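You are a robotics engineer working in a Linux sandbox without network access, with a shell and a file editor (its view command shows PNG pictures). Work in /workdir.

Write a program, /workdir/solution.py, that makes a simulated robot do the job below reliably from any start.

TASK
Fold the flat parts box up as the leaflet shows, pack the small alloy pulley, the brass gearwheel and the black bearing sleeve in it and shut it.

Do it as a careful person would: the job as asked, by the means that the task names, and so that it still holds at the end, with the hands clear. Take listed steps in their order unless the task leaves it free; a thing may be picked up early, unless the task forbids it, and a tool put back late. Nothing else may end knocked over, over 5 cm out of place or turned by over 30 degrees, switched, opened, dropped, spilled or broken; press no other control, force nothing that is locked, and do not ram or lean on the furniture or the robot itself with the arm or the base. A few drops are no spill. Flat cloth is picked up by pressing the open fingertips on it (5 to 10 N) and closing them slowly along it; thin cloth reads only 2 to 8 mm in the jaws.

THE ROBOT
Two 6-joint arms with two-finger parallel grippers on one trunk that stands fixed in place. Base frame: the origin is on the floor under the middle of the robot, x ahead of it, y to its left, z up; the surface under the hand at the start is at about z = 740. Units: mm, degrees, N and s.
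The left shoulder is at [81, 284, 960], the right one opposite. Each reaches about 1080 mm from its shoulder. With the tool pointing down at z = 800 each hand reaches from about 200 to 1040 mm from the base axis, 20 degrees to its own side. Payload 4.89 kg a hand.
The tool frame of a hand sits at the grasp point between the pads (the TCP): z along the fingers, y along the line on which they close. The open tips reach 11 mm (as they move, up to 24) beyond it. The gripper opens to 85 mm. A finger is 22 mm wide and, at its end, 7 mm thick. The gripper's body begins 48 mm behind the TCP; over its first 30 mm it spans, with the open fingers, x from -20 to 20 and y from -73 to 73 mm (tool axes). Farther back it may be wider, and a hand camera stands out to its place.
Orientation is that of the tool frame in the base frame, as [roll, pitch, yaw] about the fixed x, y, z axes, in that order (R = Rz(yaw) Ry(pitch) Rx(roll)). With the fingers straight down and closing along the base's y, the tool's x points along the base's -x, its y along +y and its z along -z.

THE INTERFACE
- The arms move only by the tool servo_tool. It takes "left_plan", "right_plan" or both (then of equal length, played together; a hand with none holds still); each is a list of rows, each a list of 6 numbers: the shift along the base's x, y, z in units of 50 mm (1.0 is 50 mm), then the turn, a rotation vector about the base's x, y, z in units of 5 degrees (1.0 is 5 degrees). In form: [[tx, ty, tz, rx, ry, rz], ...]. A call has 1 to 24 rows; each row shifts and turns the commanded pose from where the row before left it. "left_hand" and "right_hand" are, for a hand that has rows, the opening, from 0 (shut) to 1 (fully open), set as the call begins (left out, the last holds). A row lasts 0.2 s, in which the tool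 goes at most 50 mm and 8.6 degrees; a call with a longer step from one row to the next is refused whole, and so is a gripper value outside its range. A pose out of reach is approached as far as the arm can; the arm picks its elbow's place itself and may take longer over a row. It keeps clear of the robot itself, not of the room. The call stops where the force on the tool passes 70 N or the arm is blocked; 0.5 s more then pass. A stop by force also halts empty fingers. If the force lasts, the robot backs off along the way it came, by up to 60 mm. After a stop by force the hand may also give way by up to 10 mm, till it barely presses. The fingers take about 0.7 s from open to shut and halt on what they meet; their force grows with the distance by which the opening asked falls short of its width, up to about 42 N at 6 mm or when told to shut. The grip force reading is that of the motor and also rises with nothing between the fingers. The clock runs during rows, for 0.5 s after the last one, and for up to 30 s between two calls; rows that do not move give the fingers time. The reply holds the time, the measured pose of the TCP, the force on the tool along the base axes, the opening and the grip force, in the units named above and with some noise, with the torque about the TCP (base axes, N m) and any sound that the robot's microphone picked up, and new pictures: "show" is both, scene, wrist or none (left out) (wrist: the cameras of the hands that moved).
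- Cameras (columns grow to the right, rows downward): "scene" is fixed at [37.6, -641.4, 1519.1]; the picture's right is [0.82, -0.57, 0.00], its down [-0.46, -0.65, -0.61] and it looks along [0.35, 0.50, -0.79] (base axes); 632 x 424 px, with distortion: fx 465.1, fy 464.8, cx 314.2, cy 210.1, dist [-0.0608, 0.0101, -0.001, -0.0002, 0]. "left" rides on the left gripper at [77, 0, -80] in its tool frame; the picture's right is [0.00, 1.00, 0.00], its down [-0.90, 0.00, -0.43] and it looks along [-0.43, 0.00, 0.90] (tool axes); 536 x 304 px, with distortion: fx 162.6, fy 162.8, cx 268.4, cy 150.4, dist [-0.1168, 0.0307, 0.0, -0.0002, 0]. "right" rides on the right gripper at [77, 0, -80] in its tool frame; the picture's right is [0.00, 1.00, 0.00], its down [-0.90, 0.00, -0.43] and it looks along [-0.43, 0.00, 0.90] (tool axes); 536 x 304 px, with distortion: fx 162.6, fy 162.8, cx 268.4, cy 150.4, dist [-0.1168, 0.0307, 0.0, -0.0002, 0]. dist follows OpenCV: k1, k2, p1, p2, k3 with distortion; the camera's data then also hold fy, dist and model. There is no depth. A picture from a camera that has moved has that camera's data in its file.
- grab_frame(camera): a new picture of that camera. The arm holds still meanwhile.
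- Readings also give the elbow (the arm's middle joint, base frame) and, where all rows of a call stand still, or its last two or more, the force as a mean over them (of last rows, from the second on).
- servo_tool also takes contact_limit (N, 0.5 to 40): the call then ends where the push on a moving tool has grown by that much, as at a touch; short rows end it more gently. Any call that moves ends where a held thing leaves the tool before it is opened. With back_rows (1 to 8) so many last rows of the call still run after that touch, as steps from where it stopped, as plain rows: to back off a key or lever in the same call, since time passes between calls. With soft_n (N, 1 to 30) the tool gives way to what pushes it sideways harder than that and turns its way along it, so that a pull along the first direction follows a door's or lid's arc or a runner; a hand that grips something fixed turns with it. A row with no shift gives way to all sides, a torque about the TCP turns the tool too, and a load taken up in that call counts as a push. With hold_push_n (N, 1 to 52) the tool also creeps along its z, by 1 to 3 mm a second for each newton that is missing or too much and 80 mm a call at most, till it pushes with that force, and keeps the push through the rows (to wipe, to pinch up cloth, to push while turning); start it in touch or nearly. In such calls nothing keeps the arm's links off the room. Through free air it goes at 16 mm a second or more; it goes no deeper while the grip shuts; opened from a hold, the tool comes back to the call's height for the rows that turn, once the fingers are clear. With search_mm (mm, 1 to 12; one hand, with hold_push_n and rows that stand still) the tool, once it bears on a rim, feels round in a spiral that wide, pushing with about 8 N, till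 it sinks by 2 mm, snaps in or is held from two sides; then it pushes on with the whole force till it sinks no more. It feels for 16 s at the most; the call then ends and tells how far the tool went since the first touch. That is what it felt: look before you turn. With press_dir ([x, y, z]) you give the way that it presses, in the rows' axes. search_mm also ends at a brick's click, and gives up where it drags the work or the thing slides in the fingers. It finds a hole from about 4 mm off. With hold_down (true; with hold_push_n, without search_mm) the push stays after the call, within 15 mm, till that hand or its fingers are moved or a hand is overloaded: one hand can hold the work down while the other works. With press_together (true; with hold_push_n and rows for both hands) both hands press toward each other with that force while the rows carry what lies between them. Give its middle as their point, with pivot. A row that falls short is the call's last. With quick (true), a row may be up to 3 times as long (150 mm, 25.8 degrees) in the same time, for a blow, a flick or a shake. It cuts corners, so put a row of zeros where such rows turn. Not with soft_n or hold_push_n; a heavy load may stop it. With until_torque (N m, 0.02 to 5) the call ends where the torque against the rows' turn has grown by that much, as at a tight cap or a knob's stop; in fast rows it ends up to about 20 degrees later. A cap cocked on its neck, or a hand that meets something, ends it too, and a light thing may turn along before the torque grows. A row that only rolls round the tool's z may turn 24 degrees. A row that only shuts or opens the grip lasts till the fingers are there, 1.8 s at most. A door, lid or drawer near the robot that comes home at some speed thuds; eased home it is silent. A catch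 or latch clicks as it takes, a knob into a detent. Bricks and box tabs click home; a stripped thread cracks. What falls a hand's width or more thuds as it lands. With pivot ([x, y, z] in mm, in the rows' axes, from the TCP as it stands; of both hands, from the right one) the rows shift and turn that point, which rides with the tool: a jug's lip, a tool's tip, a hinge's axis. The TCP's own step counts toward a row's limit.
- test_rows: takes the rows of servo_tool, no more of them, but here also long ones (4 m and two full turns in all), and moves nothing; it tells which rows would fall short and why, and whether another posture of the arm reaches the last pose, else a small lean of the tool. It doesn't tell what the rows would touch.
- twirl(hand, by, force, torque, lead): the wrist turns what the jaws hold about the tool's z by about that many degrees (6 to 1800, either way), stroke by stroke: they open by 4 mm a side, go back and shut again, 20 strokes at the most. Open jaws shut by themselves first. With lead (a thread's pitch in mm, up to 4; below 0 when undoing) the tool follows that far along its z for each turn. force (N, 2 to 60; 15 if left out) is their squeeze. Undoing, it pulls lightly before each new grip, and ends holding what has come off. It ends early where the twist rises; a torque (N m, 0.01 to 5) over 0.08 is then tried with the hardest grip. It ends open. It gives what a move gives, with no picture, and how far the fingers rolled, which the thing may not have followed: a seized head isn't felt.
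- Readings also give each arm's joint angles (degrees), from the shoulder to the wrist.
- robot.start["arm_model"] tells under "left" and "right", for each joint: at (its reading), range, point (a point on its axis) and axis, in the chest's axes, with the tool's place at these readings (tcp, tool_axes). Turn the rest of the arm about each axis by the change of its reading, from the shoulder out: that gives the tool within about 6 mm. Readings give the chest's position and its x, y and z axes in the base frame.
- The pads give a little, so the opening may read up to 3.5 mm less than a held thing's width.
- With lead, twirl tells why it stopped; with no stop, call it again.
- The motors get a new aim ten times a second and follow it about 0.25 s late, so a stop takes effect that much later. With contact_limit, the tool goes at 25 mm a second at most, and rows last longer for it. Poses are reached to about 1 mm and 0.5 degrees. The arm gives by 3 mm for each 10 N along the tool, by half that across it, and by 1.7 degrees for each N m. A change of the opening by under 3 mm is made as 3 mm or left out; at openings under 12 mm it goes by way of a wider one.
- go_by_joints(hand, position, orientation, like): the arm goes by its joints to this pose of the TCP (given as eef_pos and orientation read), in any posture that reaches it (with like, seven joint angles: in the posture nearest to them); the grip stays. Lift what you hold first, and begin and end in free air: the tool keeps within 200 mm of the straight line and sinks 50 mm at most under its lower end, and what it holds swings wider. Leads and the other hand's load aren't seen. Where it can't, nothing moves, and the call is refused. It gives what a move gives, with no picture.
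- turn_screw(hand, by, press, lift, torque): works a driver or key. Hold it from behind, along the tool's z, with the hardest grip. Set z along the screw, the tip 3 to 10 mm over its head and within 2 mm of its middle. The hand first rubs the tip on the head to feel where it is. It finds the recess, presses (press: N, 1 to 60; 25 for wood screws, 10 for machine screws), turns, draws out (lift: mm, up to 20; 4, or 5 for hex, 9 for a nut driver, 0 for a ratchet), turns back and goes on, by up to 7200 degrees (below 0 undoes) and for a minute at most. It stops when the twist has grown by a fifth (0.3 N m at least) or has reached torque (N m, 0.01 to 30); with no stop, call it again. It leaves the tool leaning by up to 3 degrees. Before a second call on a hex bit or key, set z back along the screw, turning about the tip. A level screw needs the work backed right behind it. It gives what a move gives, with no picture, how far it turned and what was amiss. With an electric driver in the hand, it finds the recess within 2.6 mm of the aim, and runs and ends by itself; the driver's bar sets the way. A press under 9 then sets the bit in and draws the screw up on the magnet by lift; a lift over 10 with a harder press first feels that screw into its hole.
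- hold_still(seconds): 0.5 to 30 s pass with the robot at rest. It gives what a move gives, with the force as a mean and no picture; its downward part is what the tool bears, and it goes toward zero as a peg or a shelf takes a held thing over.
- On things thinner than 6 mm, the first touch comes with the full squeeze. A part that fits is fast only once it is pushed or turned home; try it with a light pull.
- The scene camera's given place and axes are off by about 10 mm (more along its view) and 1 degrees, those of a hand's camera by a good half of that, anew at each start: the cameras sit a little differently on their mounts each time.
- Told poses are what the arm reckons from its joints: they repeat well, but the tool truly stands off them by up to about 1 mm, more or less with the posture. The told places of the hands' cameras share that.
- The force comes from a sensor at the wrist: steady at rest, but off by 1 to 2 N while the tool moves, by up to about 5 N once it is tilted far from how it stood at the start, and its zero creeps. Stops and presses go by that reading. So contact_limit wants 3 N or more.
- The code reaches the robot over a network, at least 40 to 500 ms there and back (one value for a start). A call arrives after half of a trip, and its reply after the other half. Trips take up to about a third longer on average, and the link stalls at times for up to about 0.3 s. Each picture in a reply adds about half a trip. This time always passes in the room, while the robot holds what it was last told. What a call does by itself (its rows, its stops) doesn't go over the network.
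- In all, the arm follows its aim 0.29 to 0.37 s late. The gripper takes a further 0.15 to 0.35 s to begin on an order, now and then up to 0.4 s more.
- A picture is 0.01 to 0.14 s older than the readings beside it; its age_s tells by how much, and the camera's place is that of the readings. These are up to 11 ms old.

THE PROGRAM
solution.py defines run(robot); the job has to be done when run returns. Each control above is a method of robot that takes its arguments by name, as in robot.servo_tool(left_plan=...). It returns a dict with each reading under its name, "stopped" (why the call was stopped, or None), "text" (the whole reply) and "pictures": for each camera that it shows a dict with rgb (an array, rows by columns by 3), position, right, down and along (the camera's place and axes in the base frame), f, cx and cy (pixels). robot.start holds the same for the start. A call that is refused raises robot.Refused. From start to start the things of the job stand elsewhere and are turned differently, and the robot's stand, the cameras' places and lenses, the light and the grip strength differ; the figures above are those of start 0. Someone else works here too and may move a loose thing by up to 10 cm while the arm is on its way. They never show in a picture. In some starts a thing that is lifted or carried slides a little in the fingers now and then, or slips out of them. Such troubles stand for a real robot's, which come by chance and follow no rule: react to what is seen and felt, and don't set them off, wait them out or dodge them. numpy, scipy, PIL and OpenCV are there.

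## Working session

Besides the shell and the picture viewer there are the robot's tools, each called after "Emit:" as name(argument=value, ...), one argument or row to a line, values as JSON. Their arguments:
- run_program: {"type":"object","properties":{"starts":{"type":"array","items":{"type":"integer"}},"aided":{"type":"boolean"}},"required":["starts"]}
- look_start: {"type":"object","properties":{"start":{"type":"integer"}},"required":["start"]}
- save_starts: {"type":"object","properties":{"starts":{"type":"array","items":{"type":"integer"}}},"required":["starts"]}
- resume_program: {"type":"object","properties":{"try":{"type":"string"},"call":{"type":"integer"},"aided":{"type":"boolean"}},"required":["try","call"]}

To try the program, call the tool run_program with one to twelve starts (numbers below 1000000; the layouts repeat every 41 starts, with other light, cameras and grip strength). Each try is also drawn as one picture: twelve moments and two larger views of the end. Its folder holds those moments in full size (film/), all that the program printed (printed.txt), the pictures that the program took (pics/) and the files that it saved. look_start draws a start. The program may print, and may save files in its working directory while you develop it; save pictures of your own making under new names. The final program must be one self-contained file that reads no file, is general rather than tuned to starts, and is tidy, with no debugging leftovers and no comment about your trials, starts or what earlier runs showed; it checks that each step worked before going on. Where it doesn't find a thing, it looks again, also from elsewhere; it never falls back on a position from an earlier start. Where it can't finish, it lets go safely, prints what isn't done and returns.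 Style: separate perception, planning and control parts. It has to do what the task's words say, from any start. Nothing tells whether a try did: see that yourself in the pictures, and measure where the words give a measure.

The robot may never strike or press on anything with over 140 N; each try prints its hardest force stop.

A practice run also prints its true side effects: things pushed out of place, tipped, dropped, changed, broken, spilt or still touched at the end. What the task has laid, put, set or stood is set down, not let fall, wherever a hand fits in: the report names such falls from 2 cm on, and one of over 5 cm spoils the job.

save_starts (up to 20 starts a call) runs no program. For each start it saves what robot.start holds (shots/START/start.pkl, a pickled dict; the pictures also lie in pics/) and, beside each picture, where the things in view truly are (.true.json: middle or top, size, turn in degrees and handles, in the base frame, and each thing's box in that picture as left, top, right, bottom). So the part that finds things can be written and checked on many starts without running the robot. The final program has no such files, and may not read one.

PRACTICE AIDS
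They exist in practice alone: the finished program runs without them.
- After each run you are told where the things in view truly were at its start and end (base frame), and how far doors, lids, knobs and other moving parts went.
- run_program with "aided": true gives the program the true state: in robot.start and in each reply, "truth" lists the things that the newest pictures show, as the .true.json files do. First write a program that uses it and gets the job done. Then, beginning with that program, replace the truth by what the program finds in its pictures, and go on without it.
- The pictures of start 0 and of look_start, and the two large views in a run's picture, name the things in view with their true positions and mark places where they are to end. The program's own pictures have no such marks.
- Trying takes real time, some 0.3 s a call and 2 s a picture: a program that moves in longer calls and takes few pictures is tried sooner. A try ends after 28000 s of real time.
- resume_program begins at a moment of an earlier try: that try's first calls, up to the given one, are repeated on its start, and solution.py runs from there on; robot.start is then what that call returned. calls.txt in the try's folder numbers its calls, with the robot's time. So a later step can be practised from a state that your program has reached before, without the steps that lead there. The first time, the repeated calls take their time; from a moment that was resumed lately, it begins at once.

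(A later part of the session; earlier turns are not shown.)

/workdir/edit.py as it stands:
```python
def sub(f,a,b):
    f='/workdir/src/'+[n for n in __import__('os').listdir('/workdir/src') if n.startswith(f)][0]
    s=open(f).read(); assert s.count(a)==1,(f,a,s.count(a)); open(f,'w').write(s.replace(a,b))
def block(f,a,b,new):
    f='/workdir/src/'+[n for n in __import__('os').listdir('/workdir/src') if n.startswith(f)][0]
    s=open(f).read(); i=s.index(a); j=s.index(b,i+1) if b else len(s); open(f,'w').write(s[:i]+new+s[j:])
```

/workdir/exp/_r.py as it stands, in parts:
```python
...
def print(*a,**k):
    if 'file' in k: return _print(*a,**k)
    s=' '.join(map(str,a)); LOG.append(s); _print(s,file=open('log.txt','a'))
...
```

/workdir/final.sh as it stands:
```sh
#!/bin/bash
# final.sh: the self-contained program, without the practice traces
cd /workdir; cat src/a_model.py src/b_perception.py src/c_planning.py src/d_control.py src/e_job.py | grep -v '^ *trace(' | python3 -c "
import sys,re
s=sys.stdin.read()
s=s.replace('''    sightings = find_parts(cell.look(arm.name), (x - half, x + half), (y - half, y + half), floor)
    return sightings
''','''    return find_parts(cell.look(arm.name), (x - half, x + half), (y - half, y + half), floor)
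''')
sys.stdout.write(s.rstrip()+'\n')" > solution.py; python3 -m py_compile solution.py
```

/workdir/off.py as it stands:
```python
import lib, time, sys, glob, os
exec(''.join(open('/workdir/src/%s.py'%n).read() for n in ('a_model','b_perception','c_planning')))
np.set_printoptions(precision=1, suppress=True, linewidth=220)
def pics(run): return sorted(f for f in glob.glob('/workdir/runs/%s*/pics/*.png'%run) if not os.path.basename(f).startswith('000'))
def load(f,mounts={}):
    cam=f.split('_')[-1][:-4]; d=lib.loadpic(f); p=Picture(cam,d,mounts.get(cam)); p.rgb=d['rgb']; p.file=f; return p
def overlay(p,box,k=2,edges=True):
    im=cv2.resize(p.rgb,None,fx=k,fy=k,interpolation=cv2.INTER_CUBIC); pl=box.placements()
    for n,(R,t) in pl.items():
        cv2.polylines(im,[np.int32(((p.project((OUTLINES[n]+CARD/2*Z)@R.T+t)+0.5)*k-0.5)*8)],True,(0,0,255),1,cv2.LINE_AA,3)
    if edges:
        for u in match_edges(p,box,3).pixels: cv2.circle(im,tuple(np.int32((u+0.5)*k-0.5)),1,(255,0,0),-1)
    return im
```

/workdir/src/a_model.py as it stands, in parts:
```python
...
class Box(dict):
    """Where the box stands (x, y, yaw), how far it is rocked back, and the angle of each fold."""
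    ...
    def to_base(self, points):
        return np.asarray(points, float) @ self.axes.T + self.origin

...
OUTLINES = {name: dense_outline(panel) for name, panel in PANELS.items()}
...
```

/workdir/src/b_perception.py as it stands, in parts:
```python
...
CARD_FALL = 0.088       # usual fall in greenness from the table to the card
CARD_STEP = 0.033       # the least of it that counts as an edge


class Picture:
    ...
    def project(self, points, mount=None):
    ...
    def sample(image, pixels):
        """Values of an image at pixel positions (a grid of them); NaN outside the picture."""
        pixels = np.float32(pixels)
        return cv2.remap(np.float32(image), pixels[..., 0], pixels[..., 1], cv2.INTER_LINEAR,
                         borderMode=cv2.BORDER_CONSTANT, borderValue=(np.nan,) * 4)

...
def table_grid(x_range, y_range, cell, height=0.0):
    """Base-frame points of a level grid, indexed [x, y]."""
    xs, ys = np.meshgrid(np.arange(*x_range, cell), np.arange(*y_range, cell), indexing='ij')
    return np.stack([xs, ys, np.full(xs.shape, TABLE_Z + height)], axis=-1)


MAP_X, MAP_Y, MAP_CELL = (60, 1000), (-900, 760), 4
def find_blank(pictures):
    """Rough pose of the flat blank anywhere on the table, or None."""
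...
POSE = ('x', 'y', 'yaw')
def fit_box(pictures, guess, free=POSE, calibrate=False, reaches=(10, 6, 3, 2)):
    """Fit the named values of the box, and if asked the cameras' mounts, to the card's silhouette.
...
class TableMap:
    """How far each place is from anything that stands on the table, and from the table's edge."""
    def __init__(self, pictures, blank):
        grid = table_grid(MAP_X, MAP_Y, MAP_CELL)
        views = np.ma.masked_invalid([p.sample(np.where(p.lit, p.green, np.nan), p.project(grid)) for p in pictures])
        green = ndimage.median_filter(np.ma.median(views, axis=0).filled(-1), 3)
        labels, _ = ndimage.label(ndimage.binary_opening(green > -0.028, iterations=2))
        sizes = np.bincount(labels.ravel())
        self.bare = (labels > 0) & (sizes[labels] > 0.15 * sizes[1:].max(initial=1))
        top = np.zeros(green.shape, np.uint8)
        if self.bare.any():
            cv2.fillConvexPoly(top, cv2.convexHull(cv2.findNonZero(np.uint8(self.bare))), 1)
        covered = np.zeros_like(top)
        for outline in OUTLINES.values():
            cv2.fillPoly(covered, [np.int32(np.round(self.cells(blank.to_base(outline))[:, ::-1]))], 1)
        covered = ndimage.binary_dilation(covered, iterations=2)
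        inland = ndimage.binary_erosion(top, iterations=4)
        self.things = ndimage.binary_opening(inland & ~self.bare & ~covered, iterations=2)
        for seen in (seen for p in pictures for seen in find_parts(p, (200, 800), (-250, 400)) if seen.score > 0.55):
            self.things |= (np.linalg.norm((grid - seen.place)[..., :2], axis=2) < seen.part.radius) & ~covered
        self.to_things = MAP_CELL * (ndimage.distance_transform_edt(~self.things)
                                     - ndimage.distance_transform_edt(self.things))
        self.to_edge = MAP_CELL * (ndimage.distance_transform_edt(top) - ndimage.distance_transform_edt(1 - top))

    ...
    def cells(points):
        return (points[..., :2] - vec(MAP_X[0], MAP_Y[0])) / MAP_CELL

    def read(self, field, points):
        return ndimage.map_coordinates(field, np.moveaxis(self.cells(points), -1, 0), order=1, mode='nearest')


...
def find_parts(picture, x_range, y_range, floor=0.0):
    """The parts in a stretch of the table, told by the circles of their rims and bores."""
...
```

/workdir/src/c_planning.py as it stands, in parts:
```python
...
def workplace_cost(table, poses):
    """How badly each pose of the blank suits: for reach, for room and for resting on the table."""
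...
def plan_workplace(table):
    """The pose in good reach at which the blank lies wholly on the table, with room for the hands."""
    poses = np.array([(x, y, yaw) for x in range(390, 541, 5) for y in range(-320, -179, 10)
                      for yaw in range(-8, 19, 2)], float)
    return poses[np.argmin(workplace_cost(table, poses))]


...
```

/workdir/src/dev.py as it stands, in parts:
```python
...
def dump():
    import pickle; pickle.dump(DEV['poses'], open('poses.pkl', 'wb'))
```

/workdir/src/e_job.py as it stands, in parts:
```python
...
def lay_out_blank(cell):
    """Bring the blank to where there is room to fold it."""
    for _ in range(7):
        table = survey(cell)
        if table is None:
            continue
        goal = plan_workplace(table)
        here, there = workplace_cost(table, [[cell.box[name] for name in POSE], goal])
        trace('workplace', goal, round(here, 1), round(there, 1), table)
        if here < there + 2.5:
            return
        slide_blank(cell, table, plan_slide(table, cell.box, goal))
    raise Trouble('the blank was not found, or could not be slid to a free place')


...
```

View /workdir/v/p.png

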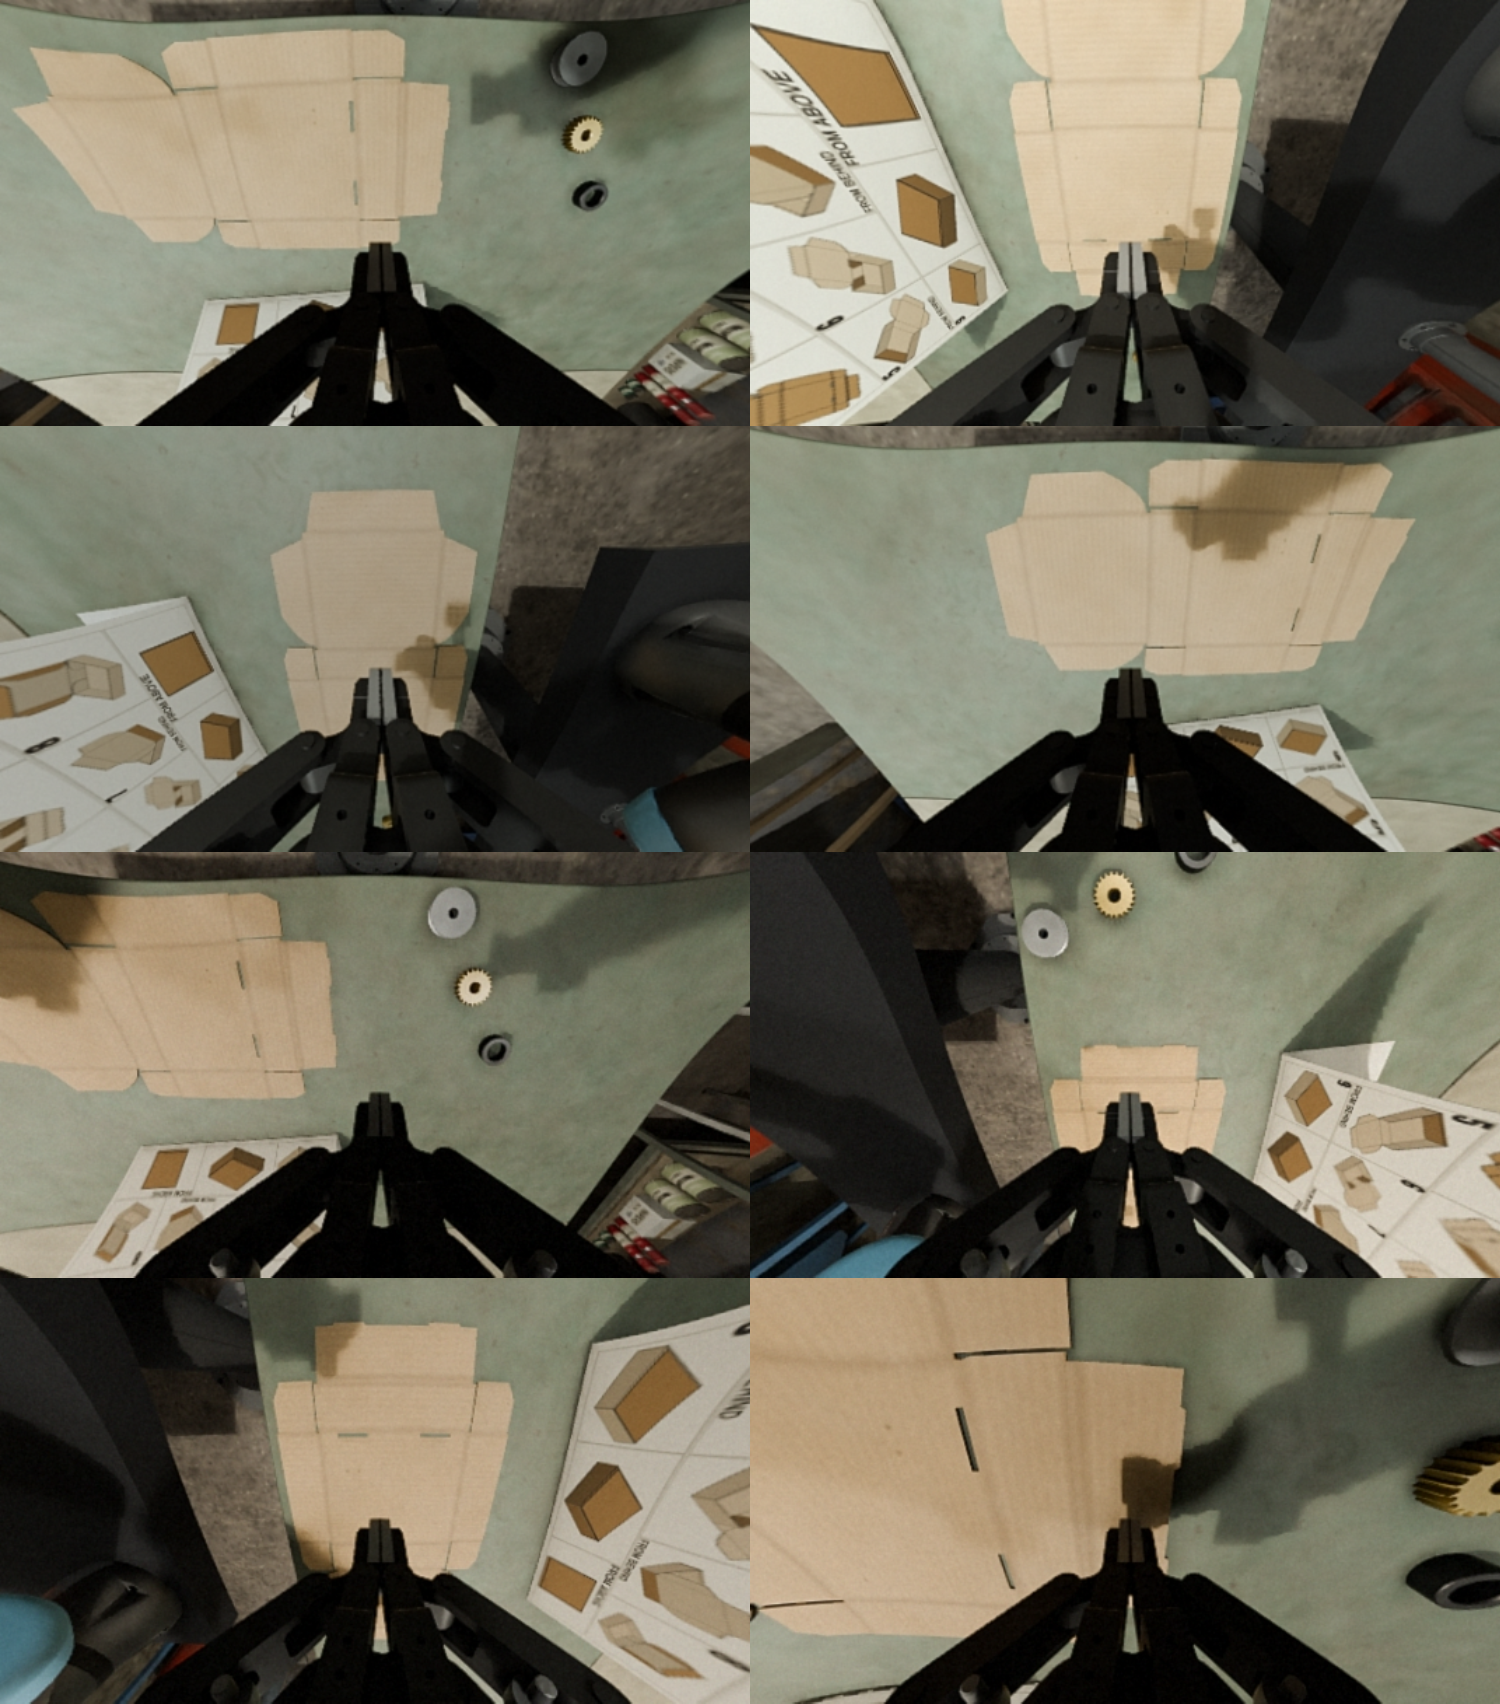

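```bash
cd /workdir && python3 - <<'EOF'
import json,glob,collections
c=collections.Counter()
for f in glob.glob('shots/*/pics/000_scene.true.json'):
    d=json.load(open(f))
    L=d if isinstance(d,list) else d.get('things',d)
    for t in L:
        c[t['name'] if isinstance(t,dict) else t]+=1
print(c)
EOF
ls runs | tr '\n' ' '; nproc
```

```text
Counter({'flat parts box': 44, 'small alloy pulley': 44, 'flat parts box inside': 44, 'brass gearwheel': 44, 'black bearing sleeve': 44, 'flat parts box left back ear': 44, 'flat parts box back wall': 44, 'flat parts box left side': 44, 'flat parts box left lid wing': 41, 'leaflet': 41, 'flat parts box lid': 40, 'flat parts box left front ear': 40, 'flat parts box front wall': 40, 'flat parts box wall top': 36, 'flat parts box inner wall': 33, 'flat parts box right back ear': 21, 'flat parts box right side': 19, 'flat parts box lid flap': 16, 'flat parts box right lid wing': 10, 'flat parts box right front ear': 10})
004_start2 005_start2 006_start2 007_start2 008_start2 009_start2 010_start2 011_start2 012_start2 013_start2 014_start2 015_start2 016_start2 017_start1 018_start1 019_start1 020_start1 021_start1 022_start1 023_start1 024_start1 025_start1 026_start1 027_start1 028_start1 029_start1 030_start1 031_start1 032_start1 033_start1 034_start1 035_start1 036_start1 037_start1 038_start1 039_start1 040_start1 041_start1 042_start1 043_start1 044_start1 045_start1 046_start1 047_start0 048_start0 049_start0 050_start0 051_start0 052_start0 053_start1 053_start20 053_start32 053_start6 054_start32 055_start20 056_start1 057_start20 058_start20 059_start20 060_start19 060_start22 060_start32 060_start38 060_start39 060_start6 061_start38 062_start38 063_start38 064_start38 065_start32 065_start38 065_start39 065_start6 066_start38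 067_start38 068_start18 068_start19 068_start22 068_start26 068_start28 068_start35 068_start39 068_start40 068_start6 068_start9 069_start39 070_start40 071_start20 071_start23 071_start25 071_start27 071_start28 071_start30 071_start39 071_start5 072_start10 072_start11 072_start12 072_start2 072_start28 072_start3 072_start4 072_start40 072_start7 072_start8 073_start11 074_start13 074_start14 074_start15 074_start16 074_start17 074_start21 074_start24 074_start29 074_start31 074_start33 075_start28 076_start28 077_start1025 077_start1026 077_start1031 077_start1034 077_start1043 077_start1044 077_start1047 077_start1059 077_start1061 077_start1062 2
```

```bash
cd /workdir && cat > tq2.py <<'EOF'
exec(open('off.py').read())
import pickle
runs=sorted(d for d in os.listdir('runs') if d[:3] in ('060','068','071','072','074','077'))
out={}
for run in runs[int(sys.argv[1])::2]:
    fs=pics(run)
    cams=[f.split('_')[-1][0] for f in fs]
    idx=[i for i in range(min(len(fs),70)-6) if ''.join(cams[i:i+7])=='rrrrlll' and (i==0 or ''.join(cams[i-2:i])=='lr')]
    idx=[i for i in idx if i%9==0 and all(j in idx for j in range(0,i,9))]
    for i in idx:
        P=[load(f) for f in fs[i:i+7]]
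        rough=find_blank(P)
        if rough is None: print(run,i,'none'); continue
        fit=fit_box(P,rough,calibrate=True,reaches=(14,8,4,2,2))
        if fit.agreement<0.3: print(run,i,'bad'); continue
        grid=table_grid(MAP_X,MAP_Y,MAP_CELL)
        g=np.array([p.sample(np.where(p.lit,p.green,np.nan),p.project(grid)) for p in P],np.float16)
        l=np.array([p.sample(p.light,p.project(grid)) for p in P],np.float16)
        seen=[(s.part.radius,s.place,s.score) for p in P for s in find_parts(p,(200,800),(-250,400))]
        out[run,i//9]=dict(box=dict(fit.box),g=g,l=l,seen=seen,files=fs[i:i+7],mounts=fit.mounts)
    print(run,len(idx),flush=True)
pickle.dump(out,open('/tmp/maps%s.pkl'%sys.argv[1],'wb'))
EOF
(OMP_NUM_THREADS=1 python3 tq2.py 0 > /tmp/a.txt &  OMP_NUM_THREADS=1 python3 tq2.py 1 > /tmp/b.txt; wait); cat /tmp/a.txt /tmp/b.txt | tr '\n' ';'
```

```text
060_start19 3;060_start32 2;060_start39 2;068_start18 2;068_start22 3;068_start28 1;068_start39 3;068_start6 5;071_start20 2;071_start25 3;071_start28 3;071_start39 3;072_start10 3;072_start12 3;072_start28 4;072_start4 3;072_start7 3;074_start13 2;074_start15 3;074_start17 2;074_start24 2;074_start31 3;077_start1025 3;077_start1031 5;077_start1043 2;077_start1047 3;077_start1061 2;060_start22 2;060_start38 2;060_start6 4;068_start19 2;068_start26 2;068_start35 3;068_start40 3;068_start9 3;071_start23 2;071_start27 3;071_start30 3;071_start5 3;072_start11 2;072_start2 2;072_start3 2;072_start40 3;072_start8 2;074_start14 0 bad;074_start14 1;074_start16 3;074_start21 3;074_start29 2;074_start33 2;077_start1026 2;077_start1034 4;077_start1044 2;077_start1059 2;077_start1062 7;
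```

```bash
cd /workdir && cat > tq3.py <<'EOF'
exec(open('off.py').read())
import pickle
D={}
for k in (0,1): D.update(pickle.load(open('/tmp/maps%d.pkl'%k,'rb')))
grid=table_grid(MAP_X,MAP_Y,MAP_CELL)
def base(d,level=-0.028):
    views=np.ma.masked_invalid(np.float32(d['g']))
    green = ndimage.median_filter(np.ma.median(views, axis=0).filled(-1), 3)
    labels, _ = ndimage.label(ndimage.binary_opening(green > level, iterations=2))
    sizes = np.bincount(labels.ravel())
    bare = (labels > 0) & (sizes[labels] > 0.15 * sizes[1:].max(initial=1))
    top = np.zeros(green.shape, np.uint8)
    cv2.fillConvexPoly(top, cv2.convexHull(cv2.findNonZero(np.uint8(bare))), 1)
    covered = np.zeros_like(top)
    blank=Box(d['box'])
    for outline in OUTLINES.values():
        cv2.fillPoly(covered, [np.int32(np.round(TableMap.cells(blank.to_base(outline))[:, ::-1]))], 1)
    covered = ndimage.binary_dilation(covered, iterations=2)
    inland = ndimage.binary_erosion(top, iterations=4)
    things = ndimage.binary_opening(inland & ~bare & ~covered, iterations=2)
    return green,things,top,covered
if __name__=='__main__':
  rows=[]
  for key,d in sorted(D.items()):
    green,things,top,covered=base(d)
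    lab,n=ndimage.label(things)
    for i in range(1,n+1):
        m=lab==i; c=grid[m].mean(axis=0)
        part=min([np.linalg.norm((s[1]-c)[:2]) for s in d['seen'] if s[2]>0.55],default=999)
        if c[0]<760 and -700<c[1]<400 or m.sum()>1500:
            rows.append((key,int(m.sum()),c[:2].round(),float(np.median(green[m])),float(np.percentile(green[m],20)),part))
  big=[r for r in rows if r[1]>1500]; parts=[r for r in rows if r[1]<=1500 and r[5]<25]; rest=[r for r in rows if r[1]<=1500 and r[5]>=25]
  print(len(D),len(big),len(parts),len(rest))
  for nm,L in (('big',big),('parts',parts),('rest',rest)):
    print(nm,'size',np.percentile([r[1] for r in L],[0,5,25,50,75,95,100]),'med',np.percentile([r[3]*1000 for r in L],[0,5,25,50,75,95,100]))
  for r in rest:
    if r[1]>90 or r[3]<-0.045: print(r[0],r[1],r[2],round(r[3],3),round(r[4],3),round(r[5]))
EOF
python3 tq3.py
```

```text
145 184 359 283
big size [ 1516.   2179.   7018.   8389.  10528.  11889.8 14398. ] med [-1000.  -1000.    -64.1   -58.1   -55.1   -51.3   -47.5]
parts size [ 13.   67.7 100.  136.  162.  192.  342. ] med [-1000.  -1000.    -54.6   -48.6   -44.3   -39.1   -31.3]
rest size [ 13.   13.   30.   96.  208.  553.9 964. ] med [-1000.  -1000.  -1000.    -46.6   -32.3   -29.5   -26.7]
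('060_start19', 0) 299 [282. 206.] -1.0 -1.0 50
('060_start19', 1) 309 [282. 207.] -1.0 -1.0 52
('060_start19', 2) 298 [283. 204.] -1.0 -1.0 48
('060_start32', 0) 108 [106. 236.] -0.03 -0.032 268
('060_start38', 0) 94 [ 246. -697.] -0.053 -1.0 759
('060_start38', 0) 71 [257. 199.] -1.0 -1.0 143
('060_start38', 0) 28 [268. 254.] -1.0 -1.0 187
('060_start38', 1) 147 [249. 208.] -1.0 -1.0 156
('060_start38', 1) 195 [263. 295.] -1.0 -1.0 228
('060_start39', 0) 611 [248. 244.] -1.0 -1.0 198
('060_start39', 0) 33 [ 233. -697.] -1.0 -1.0 782
('060_start39', 1) 635 [250. 243.] -1.0 -1.0 195
('060_start39', 1) 30 [ 234. -690.] -1.0 -1.0 775
('060_start39', 1) 564 [310. 400.] -1.0 -1.0 305
('060_start6', 0) 186 [362. 316.] -0.034 -0.04 231
('060_start6', 1) 96 [367. 309.] -0.039 -0.043 223
('060_start6', 2) 58 [360. 305.] -0.047 -0.053 224
('068_start18', 0) 555 [283. 220.] -1.0 -1.0 51
('068_start18', 0) 212 [279. 339.] -1.0 -1.0 135
('068_start18', 1) 554 [285. 222.] -1.0 -1.0 49
('068_start18', 1) 221 [279. 337.] -1.0 -1.0 134
('068_start19', 0) 302 [282. 206.] -1.0 -1.0 51
('068_start19', 1) 327 [281. 207.] -1.0 -1.0 53
('068_start26', 0) 179 [579. 275.] -0.066 -1.0 111
('068_start28', 0) 233 [275. 219.] -1.0 -1.0 83
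('068_start28', 0) 13 [296. 340.] -1.0 -1.0 139
('068_start35', 0) 239 [250. 212.] -1.0 -1.0 134
('068_start35', 0) 391 [257. 377.] -1.0 -1.0 247
('068_start35', 0) 170 [ 280. -696.] -1.0 -1.0 858
('068_start35', 0) 195 [639. 236.] -0.047 -0.05 176
('068_start35', 1) 207 [249. 204.] -1.0 -1.0 131
('068_start35', 1) 432 [257. 367.] -1.0 -1.0 239
('068_start35', 1) 143 [ 281. -698.] -1.0 -1.0 860
('068_start35', 1) 186 [639. 237.] -0.047 -0.051 176
('068_start35', 2) 204 [246. 203.] -1.0 -1.0 134
('068_start35', 2) 442 [256. 365.] -1.0 -1.0 238
('068_start35', 2) 192 [639. 237.] -0.047 -0.051 176
('068_start39', 0) 553 [253. 242.] -1.0 -1.0 194
('068_start39', 0) 13 [ 236. -688.] -1.0 -1.0 773
('068_start39', 1) 639 [249. 242.] -1.0 -1.0 195
('068_start39', 2) 634 [248. 243.] -1.0 -1.0 197
('068_start39', 2) 13 [ 236. -692.] -1.0 -1.0 777
('068_start6', 0) 162 [367. 324.] -0.035 -0.043 236
('068_start6', 1) 136 [369. 322.] -0.042 -0.049 234
('068_start6', 2) 137 [373. 320.] -0.041 -0.048 230
('068_start6', 3) 97 [376. 311.] -0.042 -0.051 221
('068_start6', 4) 57 [360. 298.] -0.047 -0.053 219
('068_start9', 0) 300 [307. 214.] -0.037 -0.068 32
('068_start9', 1) 199 [ 249. -697.] -0.057 -1.0 929
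('068_start9', 1) 384 [295. 227.] -0.067 -0.071 40
('068_start9', 2) 475 [292. 225.] -0.062 -0.068 43
('071_start20', 0) 13 [ 280. -684.] -1.0 -1.0 731
('071_start20', 1) 13 [ 280. -684.] -1.0 -1.0 729
('071_start20', 1) 57 [285. 183.] -1.0 -1.0 158
('071_start23', 0) 66 [333. 358.] -0.051 -1.0 79
('071_start23', 1) 13 [288. 272.] -1.0 -1.0 133
('071_start23', 1) 65 [334. 359.] -0.048 -1.0 79
('071_start25', 0) 99 [592. 188.] -0.033 -1.0 124
('071_start25', 1) 108 [594. 189.] -1.0 -1.0 125
('071_start25', 2) 112 [593. 189.] -1.0 -1.0 124
('071_start27', 0) 545 [252. 239.] -1.0 -1.0 119
('071_start27', 0) 96 [592. 204.] -0.035 -0.044 209
('071_start27', 1) 469 [259. 231.] -1.0 -1.0 109
('071_start27', 1) 499 [314. 399.] -1.0 -1.0 133
('071_start27', 1) 136 [589. 202.] -0.042 -0.047 208
('071_start27', 2) 505 [259. 241.] -1.0 -1.0 113
('071_start27', 2) 140 [590. 203.] -0.047 -0.054 208
('071_start28', 0) 226 [276. 219.] -1.0 -1.0 83
('071_start28', 0) 18 [296. 330.] -1.0 -1.0 133
('071_start28', 1) 226 [279. 220.] -1.0 -1.0 81
('071_start28', 1) 27 [299. 343.] -1.0 -1.0 139
('071_start28', 2) 283 [142. 396.] -1.0 -1.0 300
('071_start39', 0) 560 [253. 246.] -1.0 -1.0 198
('071_start39', 0) 26 [ 237. -691.] -1.0 -1.0 776
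('071_start39', 1) 72 [ 233. -698.] -1.0 -1.0 783
('071_start39', 1) 522 [259. 244.] -1.0 -1.0 192
('071_start39', 2) 600 [250. 244.] -1.0 -1.0 196
('071_start39', 2) 493 [303. 396.] -1.0 -1.0 305
('071_start5', 0) 72 [338. 325.] -1.0 -1.0 84
('071_start5', 0) 99 [635. 250.] -0.043 -0.05 259
('071_start5', 1) 77 [338. 326.] -1.0 -1.0 84
('071_start5', 1) 143 [632. 245.] -0.054 -0.059 257
('071_start5', 2) 51 [341. 323.] -1.0 -1.0 80
('071_start5', 2) 137 [633. 246.] -0.054 -0.058 258
('072_start10', 0) 149 [319. 249.] -0.044 -0.057 193
('072_start10', 1) 148 [319. 252.] -1.0 -1.0 194
('072_start10', 2) 146 [320. 251.] -1.0 -1.0 194
('072_start10', 2) 214 [669. 142.] -0.053 -0.056 174
('072_start11', 0) 391 [261. 262.] -1.0 -1.0 222
('072_start11', 1) 290 [270. 272.] -1.0 -1.0 228
('072_start12', 0) 870 [218. 326.] -1.0 -1.0 165
('072_start12', 0) 355 [247. 179.] -0.05 -1.0 162
('072_start12', 0) 96 [604. 348.] -0.054 -0.059 169
('072_start12', 1) 359 [264. 348.] -1.0 -1.0 131
('072_start12', 1) 135 [462. 269.] -0.05 -1.0 87
('072_start12', 1) 101 [605. 349.] -0.053 -0.06 240
('072_start12', 2) 964 [289. 400.] -1.0 -1.0 148
('072_start12', 2) 106 [604. 347.] -0.055 -0.059 166
('072_start2', 0) 140 [685. 183.] -0.047 -0.052 198
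('072_start2', 1) 147 [684. 182.] -0.047 -0.051 198
('072_start28', 0) 229 [275. 219.] -1.0 -1.0 84
('072_start28', 1) 191 [278. 218.] -1.0 -1.0 80
('072_start28', 2) 192 [266. 337.] -1.0 -1.0 164
('072_start28', 3) 279 [137. 394.] -1.0 -1.0 303
('072_start4', 0) 253 [123. 320.] -1.0 -1.0 234
('072_start4', 0) 254 [185. 178.] -0.032 -0.041 178
('072_start4', 0) 306 [249. 225.] -1.0 -1.0 130
('072_start4', 1) 214 [113. 280.] -0.033 -1.0 249
('072_start4', 1) 209 [256. 212.] -1.0 -1.0 117
('072_start4', 2) 418 [107. 344.] -1.0 -1.0 253
('072_start4', 2) 278 [254. 213.] -1.0 -1.0 120
('072_start8', 0) 707 [239. 251.] -1.0 -1.0 158
('072_start8', 0) 205 [601. 217.] -0.046 -0.05 130
('072_start8', 1) 649 [241. 251.] -1.0 -1.0 156
('072_start8', 1) 205 [601. 217.] -0.047 -0.051 128
('074_start15', 1) 566 [305. 295.] -0.064 -1.0 223
('074_start15', 1) 62 [657. 191.] -0.056 -1.0 81
('074_start15', 2) 405 [301. 249.] -0.061 -0.083 204
('074_start15', 2) 121 [667. 207.] -0.042 -0.054 94
('074_start16', 0) 294 [273. 213.] -1.0 -1.0 88
('074_start16', 1) 294 [275. 209.] -1.0 -1.0 86
('074_start16', 1) 130 [553. 275.] -0.031 -0.032 157
('074_start16', 2) 281 [274. 215.] -1.0 -1.0 89
('074_start21', 0) 176 [596. 198.] -0.056 -0.06 146
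('074_start21', 1) 169 [596. 199.] -0.056 -0.059 147
('074_start21', 2) 13 [ 296. -684.] -1.0 -1.0 790
('074_start21', 2) 176 [595. 197.] -0.056 -0.061 145
('074_start24', 0) 197 [353. 335.] -0.052 -0.061 167
('074_start24', 1) 260 [353. 312.] -0.057 -0.07 146
('074_start24', 1) 285 [590. 290.] -0.033 -0.037 199
('074_start29', 0) 202 [613. 302.] -0.043 -0.053 128
('074_start29', 1) 210 [611. 298.] -0.041 -0.044 126
('074_start31', 0) 127 [612. 226.] -1.0 -1.0 203
('074_start31', 1) 115 [613. 225.] -1.0 -1.0 203
('074_start31', 2) 122 [612. 226.] -1.0 -1.0 203
('074_start33', 0) 225 [321. 181.] -0.057 -0.061 143
('077_start1025', 0) 171 [ 237. -697.] -1.0 -1.0 946
('077_start1025', 0) 185 [268. 211.] -1.0 -1.0 185
('077_start1025', 0) 130 [301. 301.] -1.0 -1.0 145
('077_start1025', 1) 131 [ 239. -696.] -1.0 -1.0 945
('077_start1025', 1) 440 [282. 253.] -1.0 -1.0 162
('077_start1025', 2) 119 [ 239. -692.] -1.0 -1.0 941
('077_start1025', 2) 517 [292. 270.] -1.0 -1.0 151
('077_start1026', 0) 148 [287. 246.] -1.0 -1.0 232
('077_start1026', 0) 137 [316. 391.] -1.0 -1.0 323
('077_start1026', 1) 167 [286. 236.] -1.0 -1.0 227
('077_start1026', 1) 118 [313. 381.] -1.0 -1.0 322
('077_start1031', 2) 127 [ 621. -695.] -0.031 -0.032 695
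('077_start1034', 0) 46 [222. 185.] -0.049 -0.051 122
('077_start1034', 0) 481 [255. 296.] -1.0 -1.0 107
('077_start1034', 1) 41 [230. 174.] -0.047 -0.058 119
('077_start1034', 1) 424 [257. 294.] -1.0 -1.0 104
('077_start1034', 2) 27 [225. 183.] -0.053 -0.055 120
('077_start1034', 2) 459 [254. 296.] -1.0 -1.0 107
('077_start1034', 3) 470 [252. 292.] -1.0 -1.0 105
('077_start1043', 0) 415 [247. 279.] -1.0 -1.0 107
('077_start1043', 0) 71 [ 221. -696.] -1.0 -1.0 826
('077_start1043', 1) 516 [244. 288.] -1.0 -1.0 114
('077_start1043', 1) 18 [ 228. -690.] -1.0 -1.0 821
('077_start1044', 0) 534 [239. 316.] -1.0 -1.0 217
('077_start1044', 0) 109 [310. 180.] -0.048 -0.056 102
('077_start1044', 1) 566 [236. 321.] -1.0 -1.0 224
('077_start1044', 1) 77 [314. 181.] -0.047 -0.058 97
('077_start1047', 0) 92 [572. 139.] -0.041 -0.049 73
('077_start1047', 1) 105 [575. 140.] -0.04 -0.049 74
('077_start1047', 2) 101 [577. 135.] -0.04 -0.046 78
('077_start1059', 0) 18 [292. 170.] -1.0 -1.0 128
('077_start1059', 1) 23 [292. 168.] -1.0 -1.0 126
('077_start1062', 0) 120 [ 740. -611.] -0.033 -0.035 794
('077_start1062', 1) 153 [ 739. -609.] -0.031 -0.033 792
('077_start1062', 2) 161 [ 741. -608.] -0.032 -0.034 791
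('077_start1062', 3) 103 [350. 366.] -0.028 -0.033 257
('077_start1062', 3) 147 [ 738. -610.] -0.033 -0.034 792
('077_start1062', 4) 196 [ 742. -607.] -0.031 -0.034 791
('077_start1062', 5) 182 [ 742. -609.] -0.031 -0.033 793
('077_start1062', 6) 171 [ 740. -609.] -0.032 -0.033 793
```

```bash
cd /workdir && python3 - <<'EOF'
from edit import *
sub('b_','''        self.things = ndimage.binary_opening(inland & ~self.bare & ~covered, iterations=2)
''','''        patches, count = ndimage.label(ndimage.binary_opening(inland & ~bare & ~covered, iterations=2))
        self.things = np.zeros(green.shape, bool)
        for patch in (patches == label for label in range(1, count + 1)):
            if np.median(green[patch]) < -STAIN:
                self.things |= patch
''')
sub('b_','''        self.bare = (labels > 0) & (sizes[labels] > 0.15 * sizes[1:].max(initial=1))
        top = np.zeros(green.shape, np.uint8)
        if self.bare.any():
            cv2.fillConvexPoly(top, cv2.convexHull(cv2.findNonZero(np.uint8(self.bare))), 1)''','''        bare = (labels > 0) & (sizes[labels] > 0.15 * sizes[1:].max(initial=1))
        top = np.zeros(green.shape, np.uint8)
        if bare.any():
            cv2.fillConvexPoly(top, cv2.convexHull(cv2.findNonZero(np.uint8(bare))), 1)''')
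sub('b_','''CARD_STEP = 0.033       # the least of it that counts as an edge
''','''CARD_STEP = 0.033       # the least of it that counts as an edge
STAIN = 0.037           # a patch that falls by no more is a stain on the table, not a thing
''')
sub('e_','''    """Bring the blank to where there is room to fold it."""
    for _ in range(7):''','''    """Bring the blank to where there is room to fold it. After some slides a place near the best will do."""
    for slack in (2.5, 2.5, 2.5, 3.5, 5, 8, 12, 18):''')
sub('e_','here < there + 2.5:','here < there + slack:')
EOF
grep -n "bare" src/*.py
cat > tq4.py <<'EOF'
exec(open('tq3.py').read().split("if __name__")[0])
class T(TableMap):
    def __init__(s,d,stain):
        green,th,top,covered=base(d)
        lab,n=ndimage.label(th); s.things=np.zeros_like(th)
        for i in range(1,n+1):
            if np.median(green[lab==i])<-stain: s.things|=lab==i
        for r,place,score in d['seen']:
            if score>0.55: s.things|=(np.linalg.norm((grid-place)[...,:2],axis=2)<r)&~covered
        s.to_things = MAP_CELL * (ndimage.distance_transform_edt(~s.things) - ndimage.distance_transform_edt(s.things))
        s.to_edge = MAP_CELL * (ndimage.distance_transform_edt(top) - ndimage.distance_transform_edt(1 - top))
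for key,d in sorted(D.items()):
    res=[]
    for st in (0,0.037):
        t=T(d,st); goal=plan_workplace(t); pose=[d['box'][n] for n in POSE]
        res.append((goal,workplace_cost(t,[pose,goal]),t))
    lost=res[0][2].things&~res[1][2].things
    if np.any(res[0][0]!=res[1][0]) or abs(res[0][1][0]-res[1][1][0])>0.3 or key[0] in('077_start1062','077_start1031','068_start6','077_start1034'):
        print(key,np.array(pose),res[0][0],res[0][1],'->',res[1][0],res[1][1])
EOF
python3 tq4.py
```

```text
src/b_perception.py:213:        bare = (labels > 0) & (sizes[labels] > 0.15 * sizes[1:].max(initial=1))
src/b_perception.py:215:        if bare.any():
src/b_perception.py:216:            cv2.fillConvexPoly(top, cv2.convexHull(cv2.findNonZero(np.uint8(bare))), 1)
src/b_perception.py:222:        patches, count = ndimage.label(ndimage.binary_opening(inland & ~bare & ~covered, iterations=2))
src/dev.py:14:            DEV['n'] += 1; cv2.imwrite('map%d.png' % DEV['n'], np.dstack([t.to_edge > 0, t.bare, t.things]).astype(np.uint8)[::-1, ::-1] * 200)
('068_start6', 0) [ 569.4 -244.3  -31.6] [ 475. -260.    2.] [2057.8    1.7] -> [ 475. -260.    2.] [2057.8    1.7]
('068_start6', 1) [ 510.  -255.7   -5.6] [ 475. -260.    2.] [120.5   1.7] -> [ 475. -260.    2.] [120.5   1.7]
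('068_start6', 2) [ 492.1 -259.3   -1.2] [ 475. -260.    2.] [18.8  1.7] -> [ 475. -260.    2.] [18.8  1.7]
('068_start6', 3) [ 484.3 -260.     0.3] [ 475. -260.    2.] [4.3 1.7] -> [ 475. -260.    2.] [4.3 1.7]
('068_start6', 4) [ 480.2 -260.2    1. ] [ 475. -260.    2.] [2.4 1.7] -> [ 475. -260.    2.] [2.4 1.7]
('074_start16', 1) [ 445.3 -249.4    4. ] [ 425. -270.    6.] [29.3  0.8] -> [ 445. -260.    6.] [3. 0.]
('077_start1031', 0) [ 568.8 -244.9  -31.5] [ 490. -250.    2.] [2034.8    3.6] -> [ 490. -250.    2.] [2034.8    3.6]
('077_start1031', 1) [ 512.1 -253.7   -6. ] [ 490. -250.    2.] [130.1   3.6] -> [ 490. -250.    2.] [130.1   3.6]
('077_start1031', 2) [ 501.7 -251.9   -0.4] [ 490. -250.    2.] [22.2  3.6] -> [ 490. -250.    2.] [22.2  3.6]
('077_start1031', 3) [ 496.1 -250.8    0.8] [ 490. -250.    2.] [7.6 3.6] -> [ 490. -250.    2.] [7.6 3.6]
('077_start1031', 4) [ 493.4 -250.7    1.3] [ 490. -250.    2.] [4.6 3.6] -> [ 490. -250.    2.] [4.6 3.6]
('077_start1034', 0) [398.3 -35.6  22.2] [ 425. -270.    6.] [276.5   1.3] -> [ 425. -270.    6.] [276.5   1.3]
('077_start1034', 1) [381.3 -59.8  13.8] [ 425. -270.    6.] [748.2   1.3] -> [ 425. -270.    6.] [748.2   1.3]
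('077_start1034', 2) [ 423.8 -250.5    6.9] [ 425. -270.    6.] [6.8 1.3] -> [ 425. -270.    6.] [6.8 1.3]
('077_start1034', 3) [ 425.  -266.1    6. ] [ 425. -270.    6.] [1.5 1.3] -> [ 425. -270.    6.] [1.5 1.3]
('077_start1062', 0) [ 520.9 -147.3   13.4] [ 475. -260.    2.] [63.6  1.7] -> [ 475. -260.    2.] [63.6  1.7]
('077_start1062', 1) [ 482.8 -247.6    2.9] [ 470. -260.    0.] [42.6  2.8] -> [ 475. -260.    2.] [2.6 1.7]
('077_start1062', 2) [ 471.8 -259.8    0.7] [ 485. -200.    6.] [36.3  6.6] -> [ 475. -260.    2.] [2.  1.7]
('077_start1062', 3) [ 483.4 -219.9    4.8] [ 485. -200.    6.] [38.   7.1] -> [ 475. -260.    2.] [4.1 1.7]
('077_start1062', 4) [ 486.2 -205.7    5.8] [ 475. -260.    2.] [6.  1.7] -> [ 475. -260.    2.] [6.  1.7]
('077_start1062', 5) [ 478.  -252.3    2.5] [ 485. -220.    6.] [45.9  4.7] -> [ 475. -260.    2.] [2.  1.7]
('077_start1062', 6) [ 490.  -230.8    5.6] [ 475. -260.    2.] [4.2 1.7] -> [ 475. -260.    2.] [4.2 1.7]
```

```bash
cd /workdir && sed -i 's/t.bare, t.things/t.to_things > 35, t.things/' src/dev.py && ./final.sh && md5sum solution.py && python3 -m pyflakes solution.py; diff solution.py bak/final_077.py; cp solution.py bak/final_078.py; cp -r src bak/src_078
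```

```text
5ab76861d968a6199a3fa23e471c0fd9  solution.py
171d170
< STAIN = 0.037           # a patch that falls by no more is a stain on the table, not a thing
377c376
<         bare = (labels > 0) & (sizes[labels] > 0.15 * sizes[1:].max(initial=1))
---
>         self.bare = (labels > 0) & (sizes[labels] > 0.15 * sizes[1:].max(initial=1))
379,380c378,379
<         if bare.any():
<             cv2.fillConvexPoly(top, cv2.convexHull(cv2.findNonZero(np.uint8(bare))), 1)
---
>         if self.bare.any():
>             cv2.fillConvexPoly(top, cv2.convexHull(cv2.findNonZero(np.uint8(self.bare))), 1)
386,390c385
<         patches, count = ndimage.label(ndimage.binary_opening(inland & ~bare & ~covered, iterations=2))
<         self.things = np.zeros(green.shape, bool)
<         for patch in (patches == label for label in range(1, count + 1)):
<             if np.median(green[patch]) < -STAIN:
<                 self.things |= patch
---
>         self.things = ndimage.binary_opening(inland & ~self.bare & ~covered, iterations=2)
986,987c981,982
<     """Bring the blank to where there is room to fold it. After some slides a place near the best will do."""
<     for slack in (2.5, 2.5, 2.5, 3.5, 5, 8, 12, 18):
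---
>     """Bring the blank to where there is room to fold it."""
>     for _ in range(7):
993c988
<         if here < there + slack:
---
>         if here < there + 2.5:
python3.13: No module named pyflakes
```

Emit:
run_program(
  starts=[1062],
)

```text
start 1062: the program ran to its end; ended at 774 s after 331 calls; force stops 0; side effects: none; picture: runs/078_start1062/film.png
truly, at the start (base frame, mm): flat parts box middle [521.0, -148.0, 741.0], turned -167.0 degrees; small alloy pulley middle [351.0, 85.0, 748.0], turned -121.0 degrees; flat parts box inside top [521.0, -150.0, 743.0], turned -167.0 degrees; brass gearwheel middle [434.0, 124.0, 748.0], turned 180.0 degrees; black bearing sleeve middle [522.0, 173.0, 748.0], turned -58.0 degrees; flat parts box left side middle [636.0, -121.0, 741.0], turned to 0.0 degrees (shut 90.0, open 0.0); flat parts box back wall middle [547.0, -258.0, 741.0], turned to -0.0 degrees (shut 90.0, open 0.0); flat parts box front wall middle [495.0, -38.0, 741.0], turned to -0.0 degrees (shut 90.0, open 0.0); flat parts box right side middle [406.0, -175.0, 741.0], turned to 0.0 degrees (shut 90.0, open 0.0); flat parts box left back ear middle [662.0, -230.0, 741.0], turned to 0.0 degrees (shut 90.0, open 0.0); flat parts box wall top middle [488.0, -9.0, 741.0], turned to -0.0 degrees (shut 90.0, open 0.0); flat parts box left front ear middle [610.0, -11.0, 741.0], turned to -0.0 degrees (shut 90.0, open 0.0); flat parts box right back ear middle [432.0, -285.0, 741.0], turned to 0.0 degrees (shut 90.0, open 0.0); flat parts box right front ear middle [380.0, -66.0, 741.0], turned to -0.0 degrees (shut 90.0, open 0.0); flat parts box inner wall middle [481.0, 20.0, 741.0], turned to -0.0 degrees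 (shut 90.0, open 0.0); flat parts box lid middle [572.0, -363.0, 741.0], turned to 0.0 degrees (shut 90.0, open 0.0)
truly, at the end (base frame, mm): flat parts box middle [480.0, -249.0, 741.0], turned -177.0 degrees; small alloy pulley middle [444.0, -266.0, 751.0], turned -121.0 degrees; flat parts box inside top [480.0, -251.0, 743.0], turned -177.0 degrees; brass gearwheel middle [521.0, -262.0, 751.0], turned 180.0 degrees; black bearing sleeve middle [479.0, -214.0, 751.0], turned -148.0 degrees; flat parts box back wall middle [485.0, -337.0, 768.0], turned to 87.6 degrees (shut 90.0, open 0.0); flat parts box left back ear middle [547.0, -329.0, 768.0], turned to 89.4 degrees (shut 90.0, open 0.0); flat parts box right back ear middle [422.0, -336.0, 768.0], turned to 89.4 degrees (shut 90.0, open 0.0); flat parts box lid middle [480.0, -257.0, 796.0], turned to 91.4 degrees (shut 90.0, open 0.0); flat parts box left lid wing middle [565.0, -248.0, 776.0], turned to 96.4 degrees (shut 90.0, open 0.0); flat parts box right lid wing middle [395.0, -258.0, 776.0], turned to 96.2 degrees (shut 90.0, open 0.0); flat parts box left side middle [572.0, -244.0, 768.0], turned to 89.3 degrees (shut 90.0, open 0.0); flat parts box right side middle [388.0, -255.0, 768.0], turned to 89.3 degrees (shut 90.0, open 0.0)
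truly, parts that move: flat parts box left side turns from 90 (shut) to 0 (open) degrees: 0 at the start, 0 to 158.4 on the way, 89.3 at the end; flat parts box back wall turns from 90 (shut) to 0 (open) degrees: -0 at the start, -0 to 90.5 on the way, 87.6 at the end; flat parts box front wall turns from 90 (shut) to 0 (open) degrees: -0 at the start, -0.1 to 90.5 on the way, 89.5 at the end; flat parts box right side turns from 90 (shut) to 0 (open) degrees: 0 at the start, 0 to 156.4 on the way, 89.3 at the end; flat parts box left back ear turns from 90 (shut) to 0 (open) degrees: 0 at the start, -70.2 to 153.4 on the way, 89.4 at the end; flat parts box wall top turns from 90 (shut) to 0 (open) degrees: -0 at the start, -0.4 to 91.5 on the way, 86.5 at the end; flat parts box left front ear turns from 90 (shut) to 0 (open) degrees: -0 at the start, -70.3 to 143 on the way, 89.6 at the end; flat parts box right back ear turns from 90 (shut) to 0 (open) degrees: 0 at the start, -63.5 to 147.3 on the way, 89.4 at the end
The box is folded, packed and shut.
```

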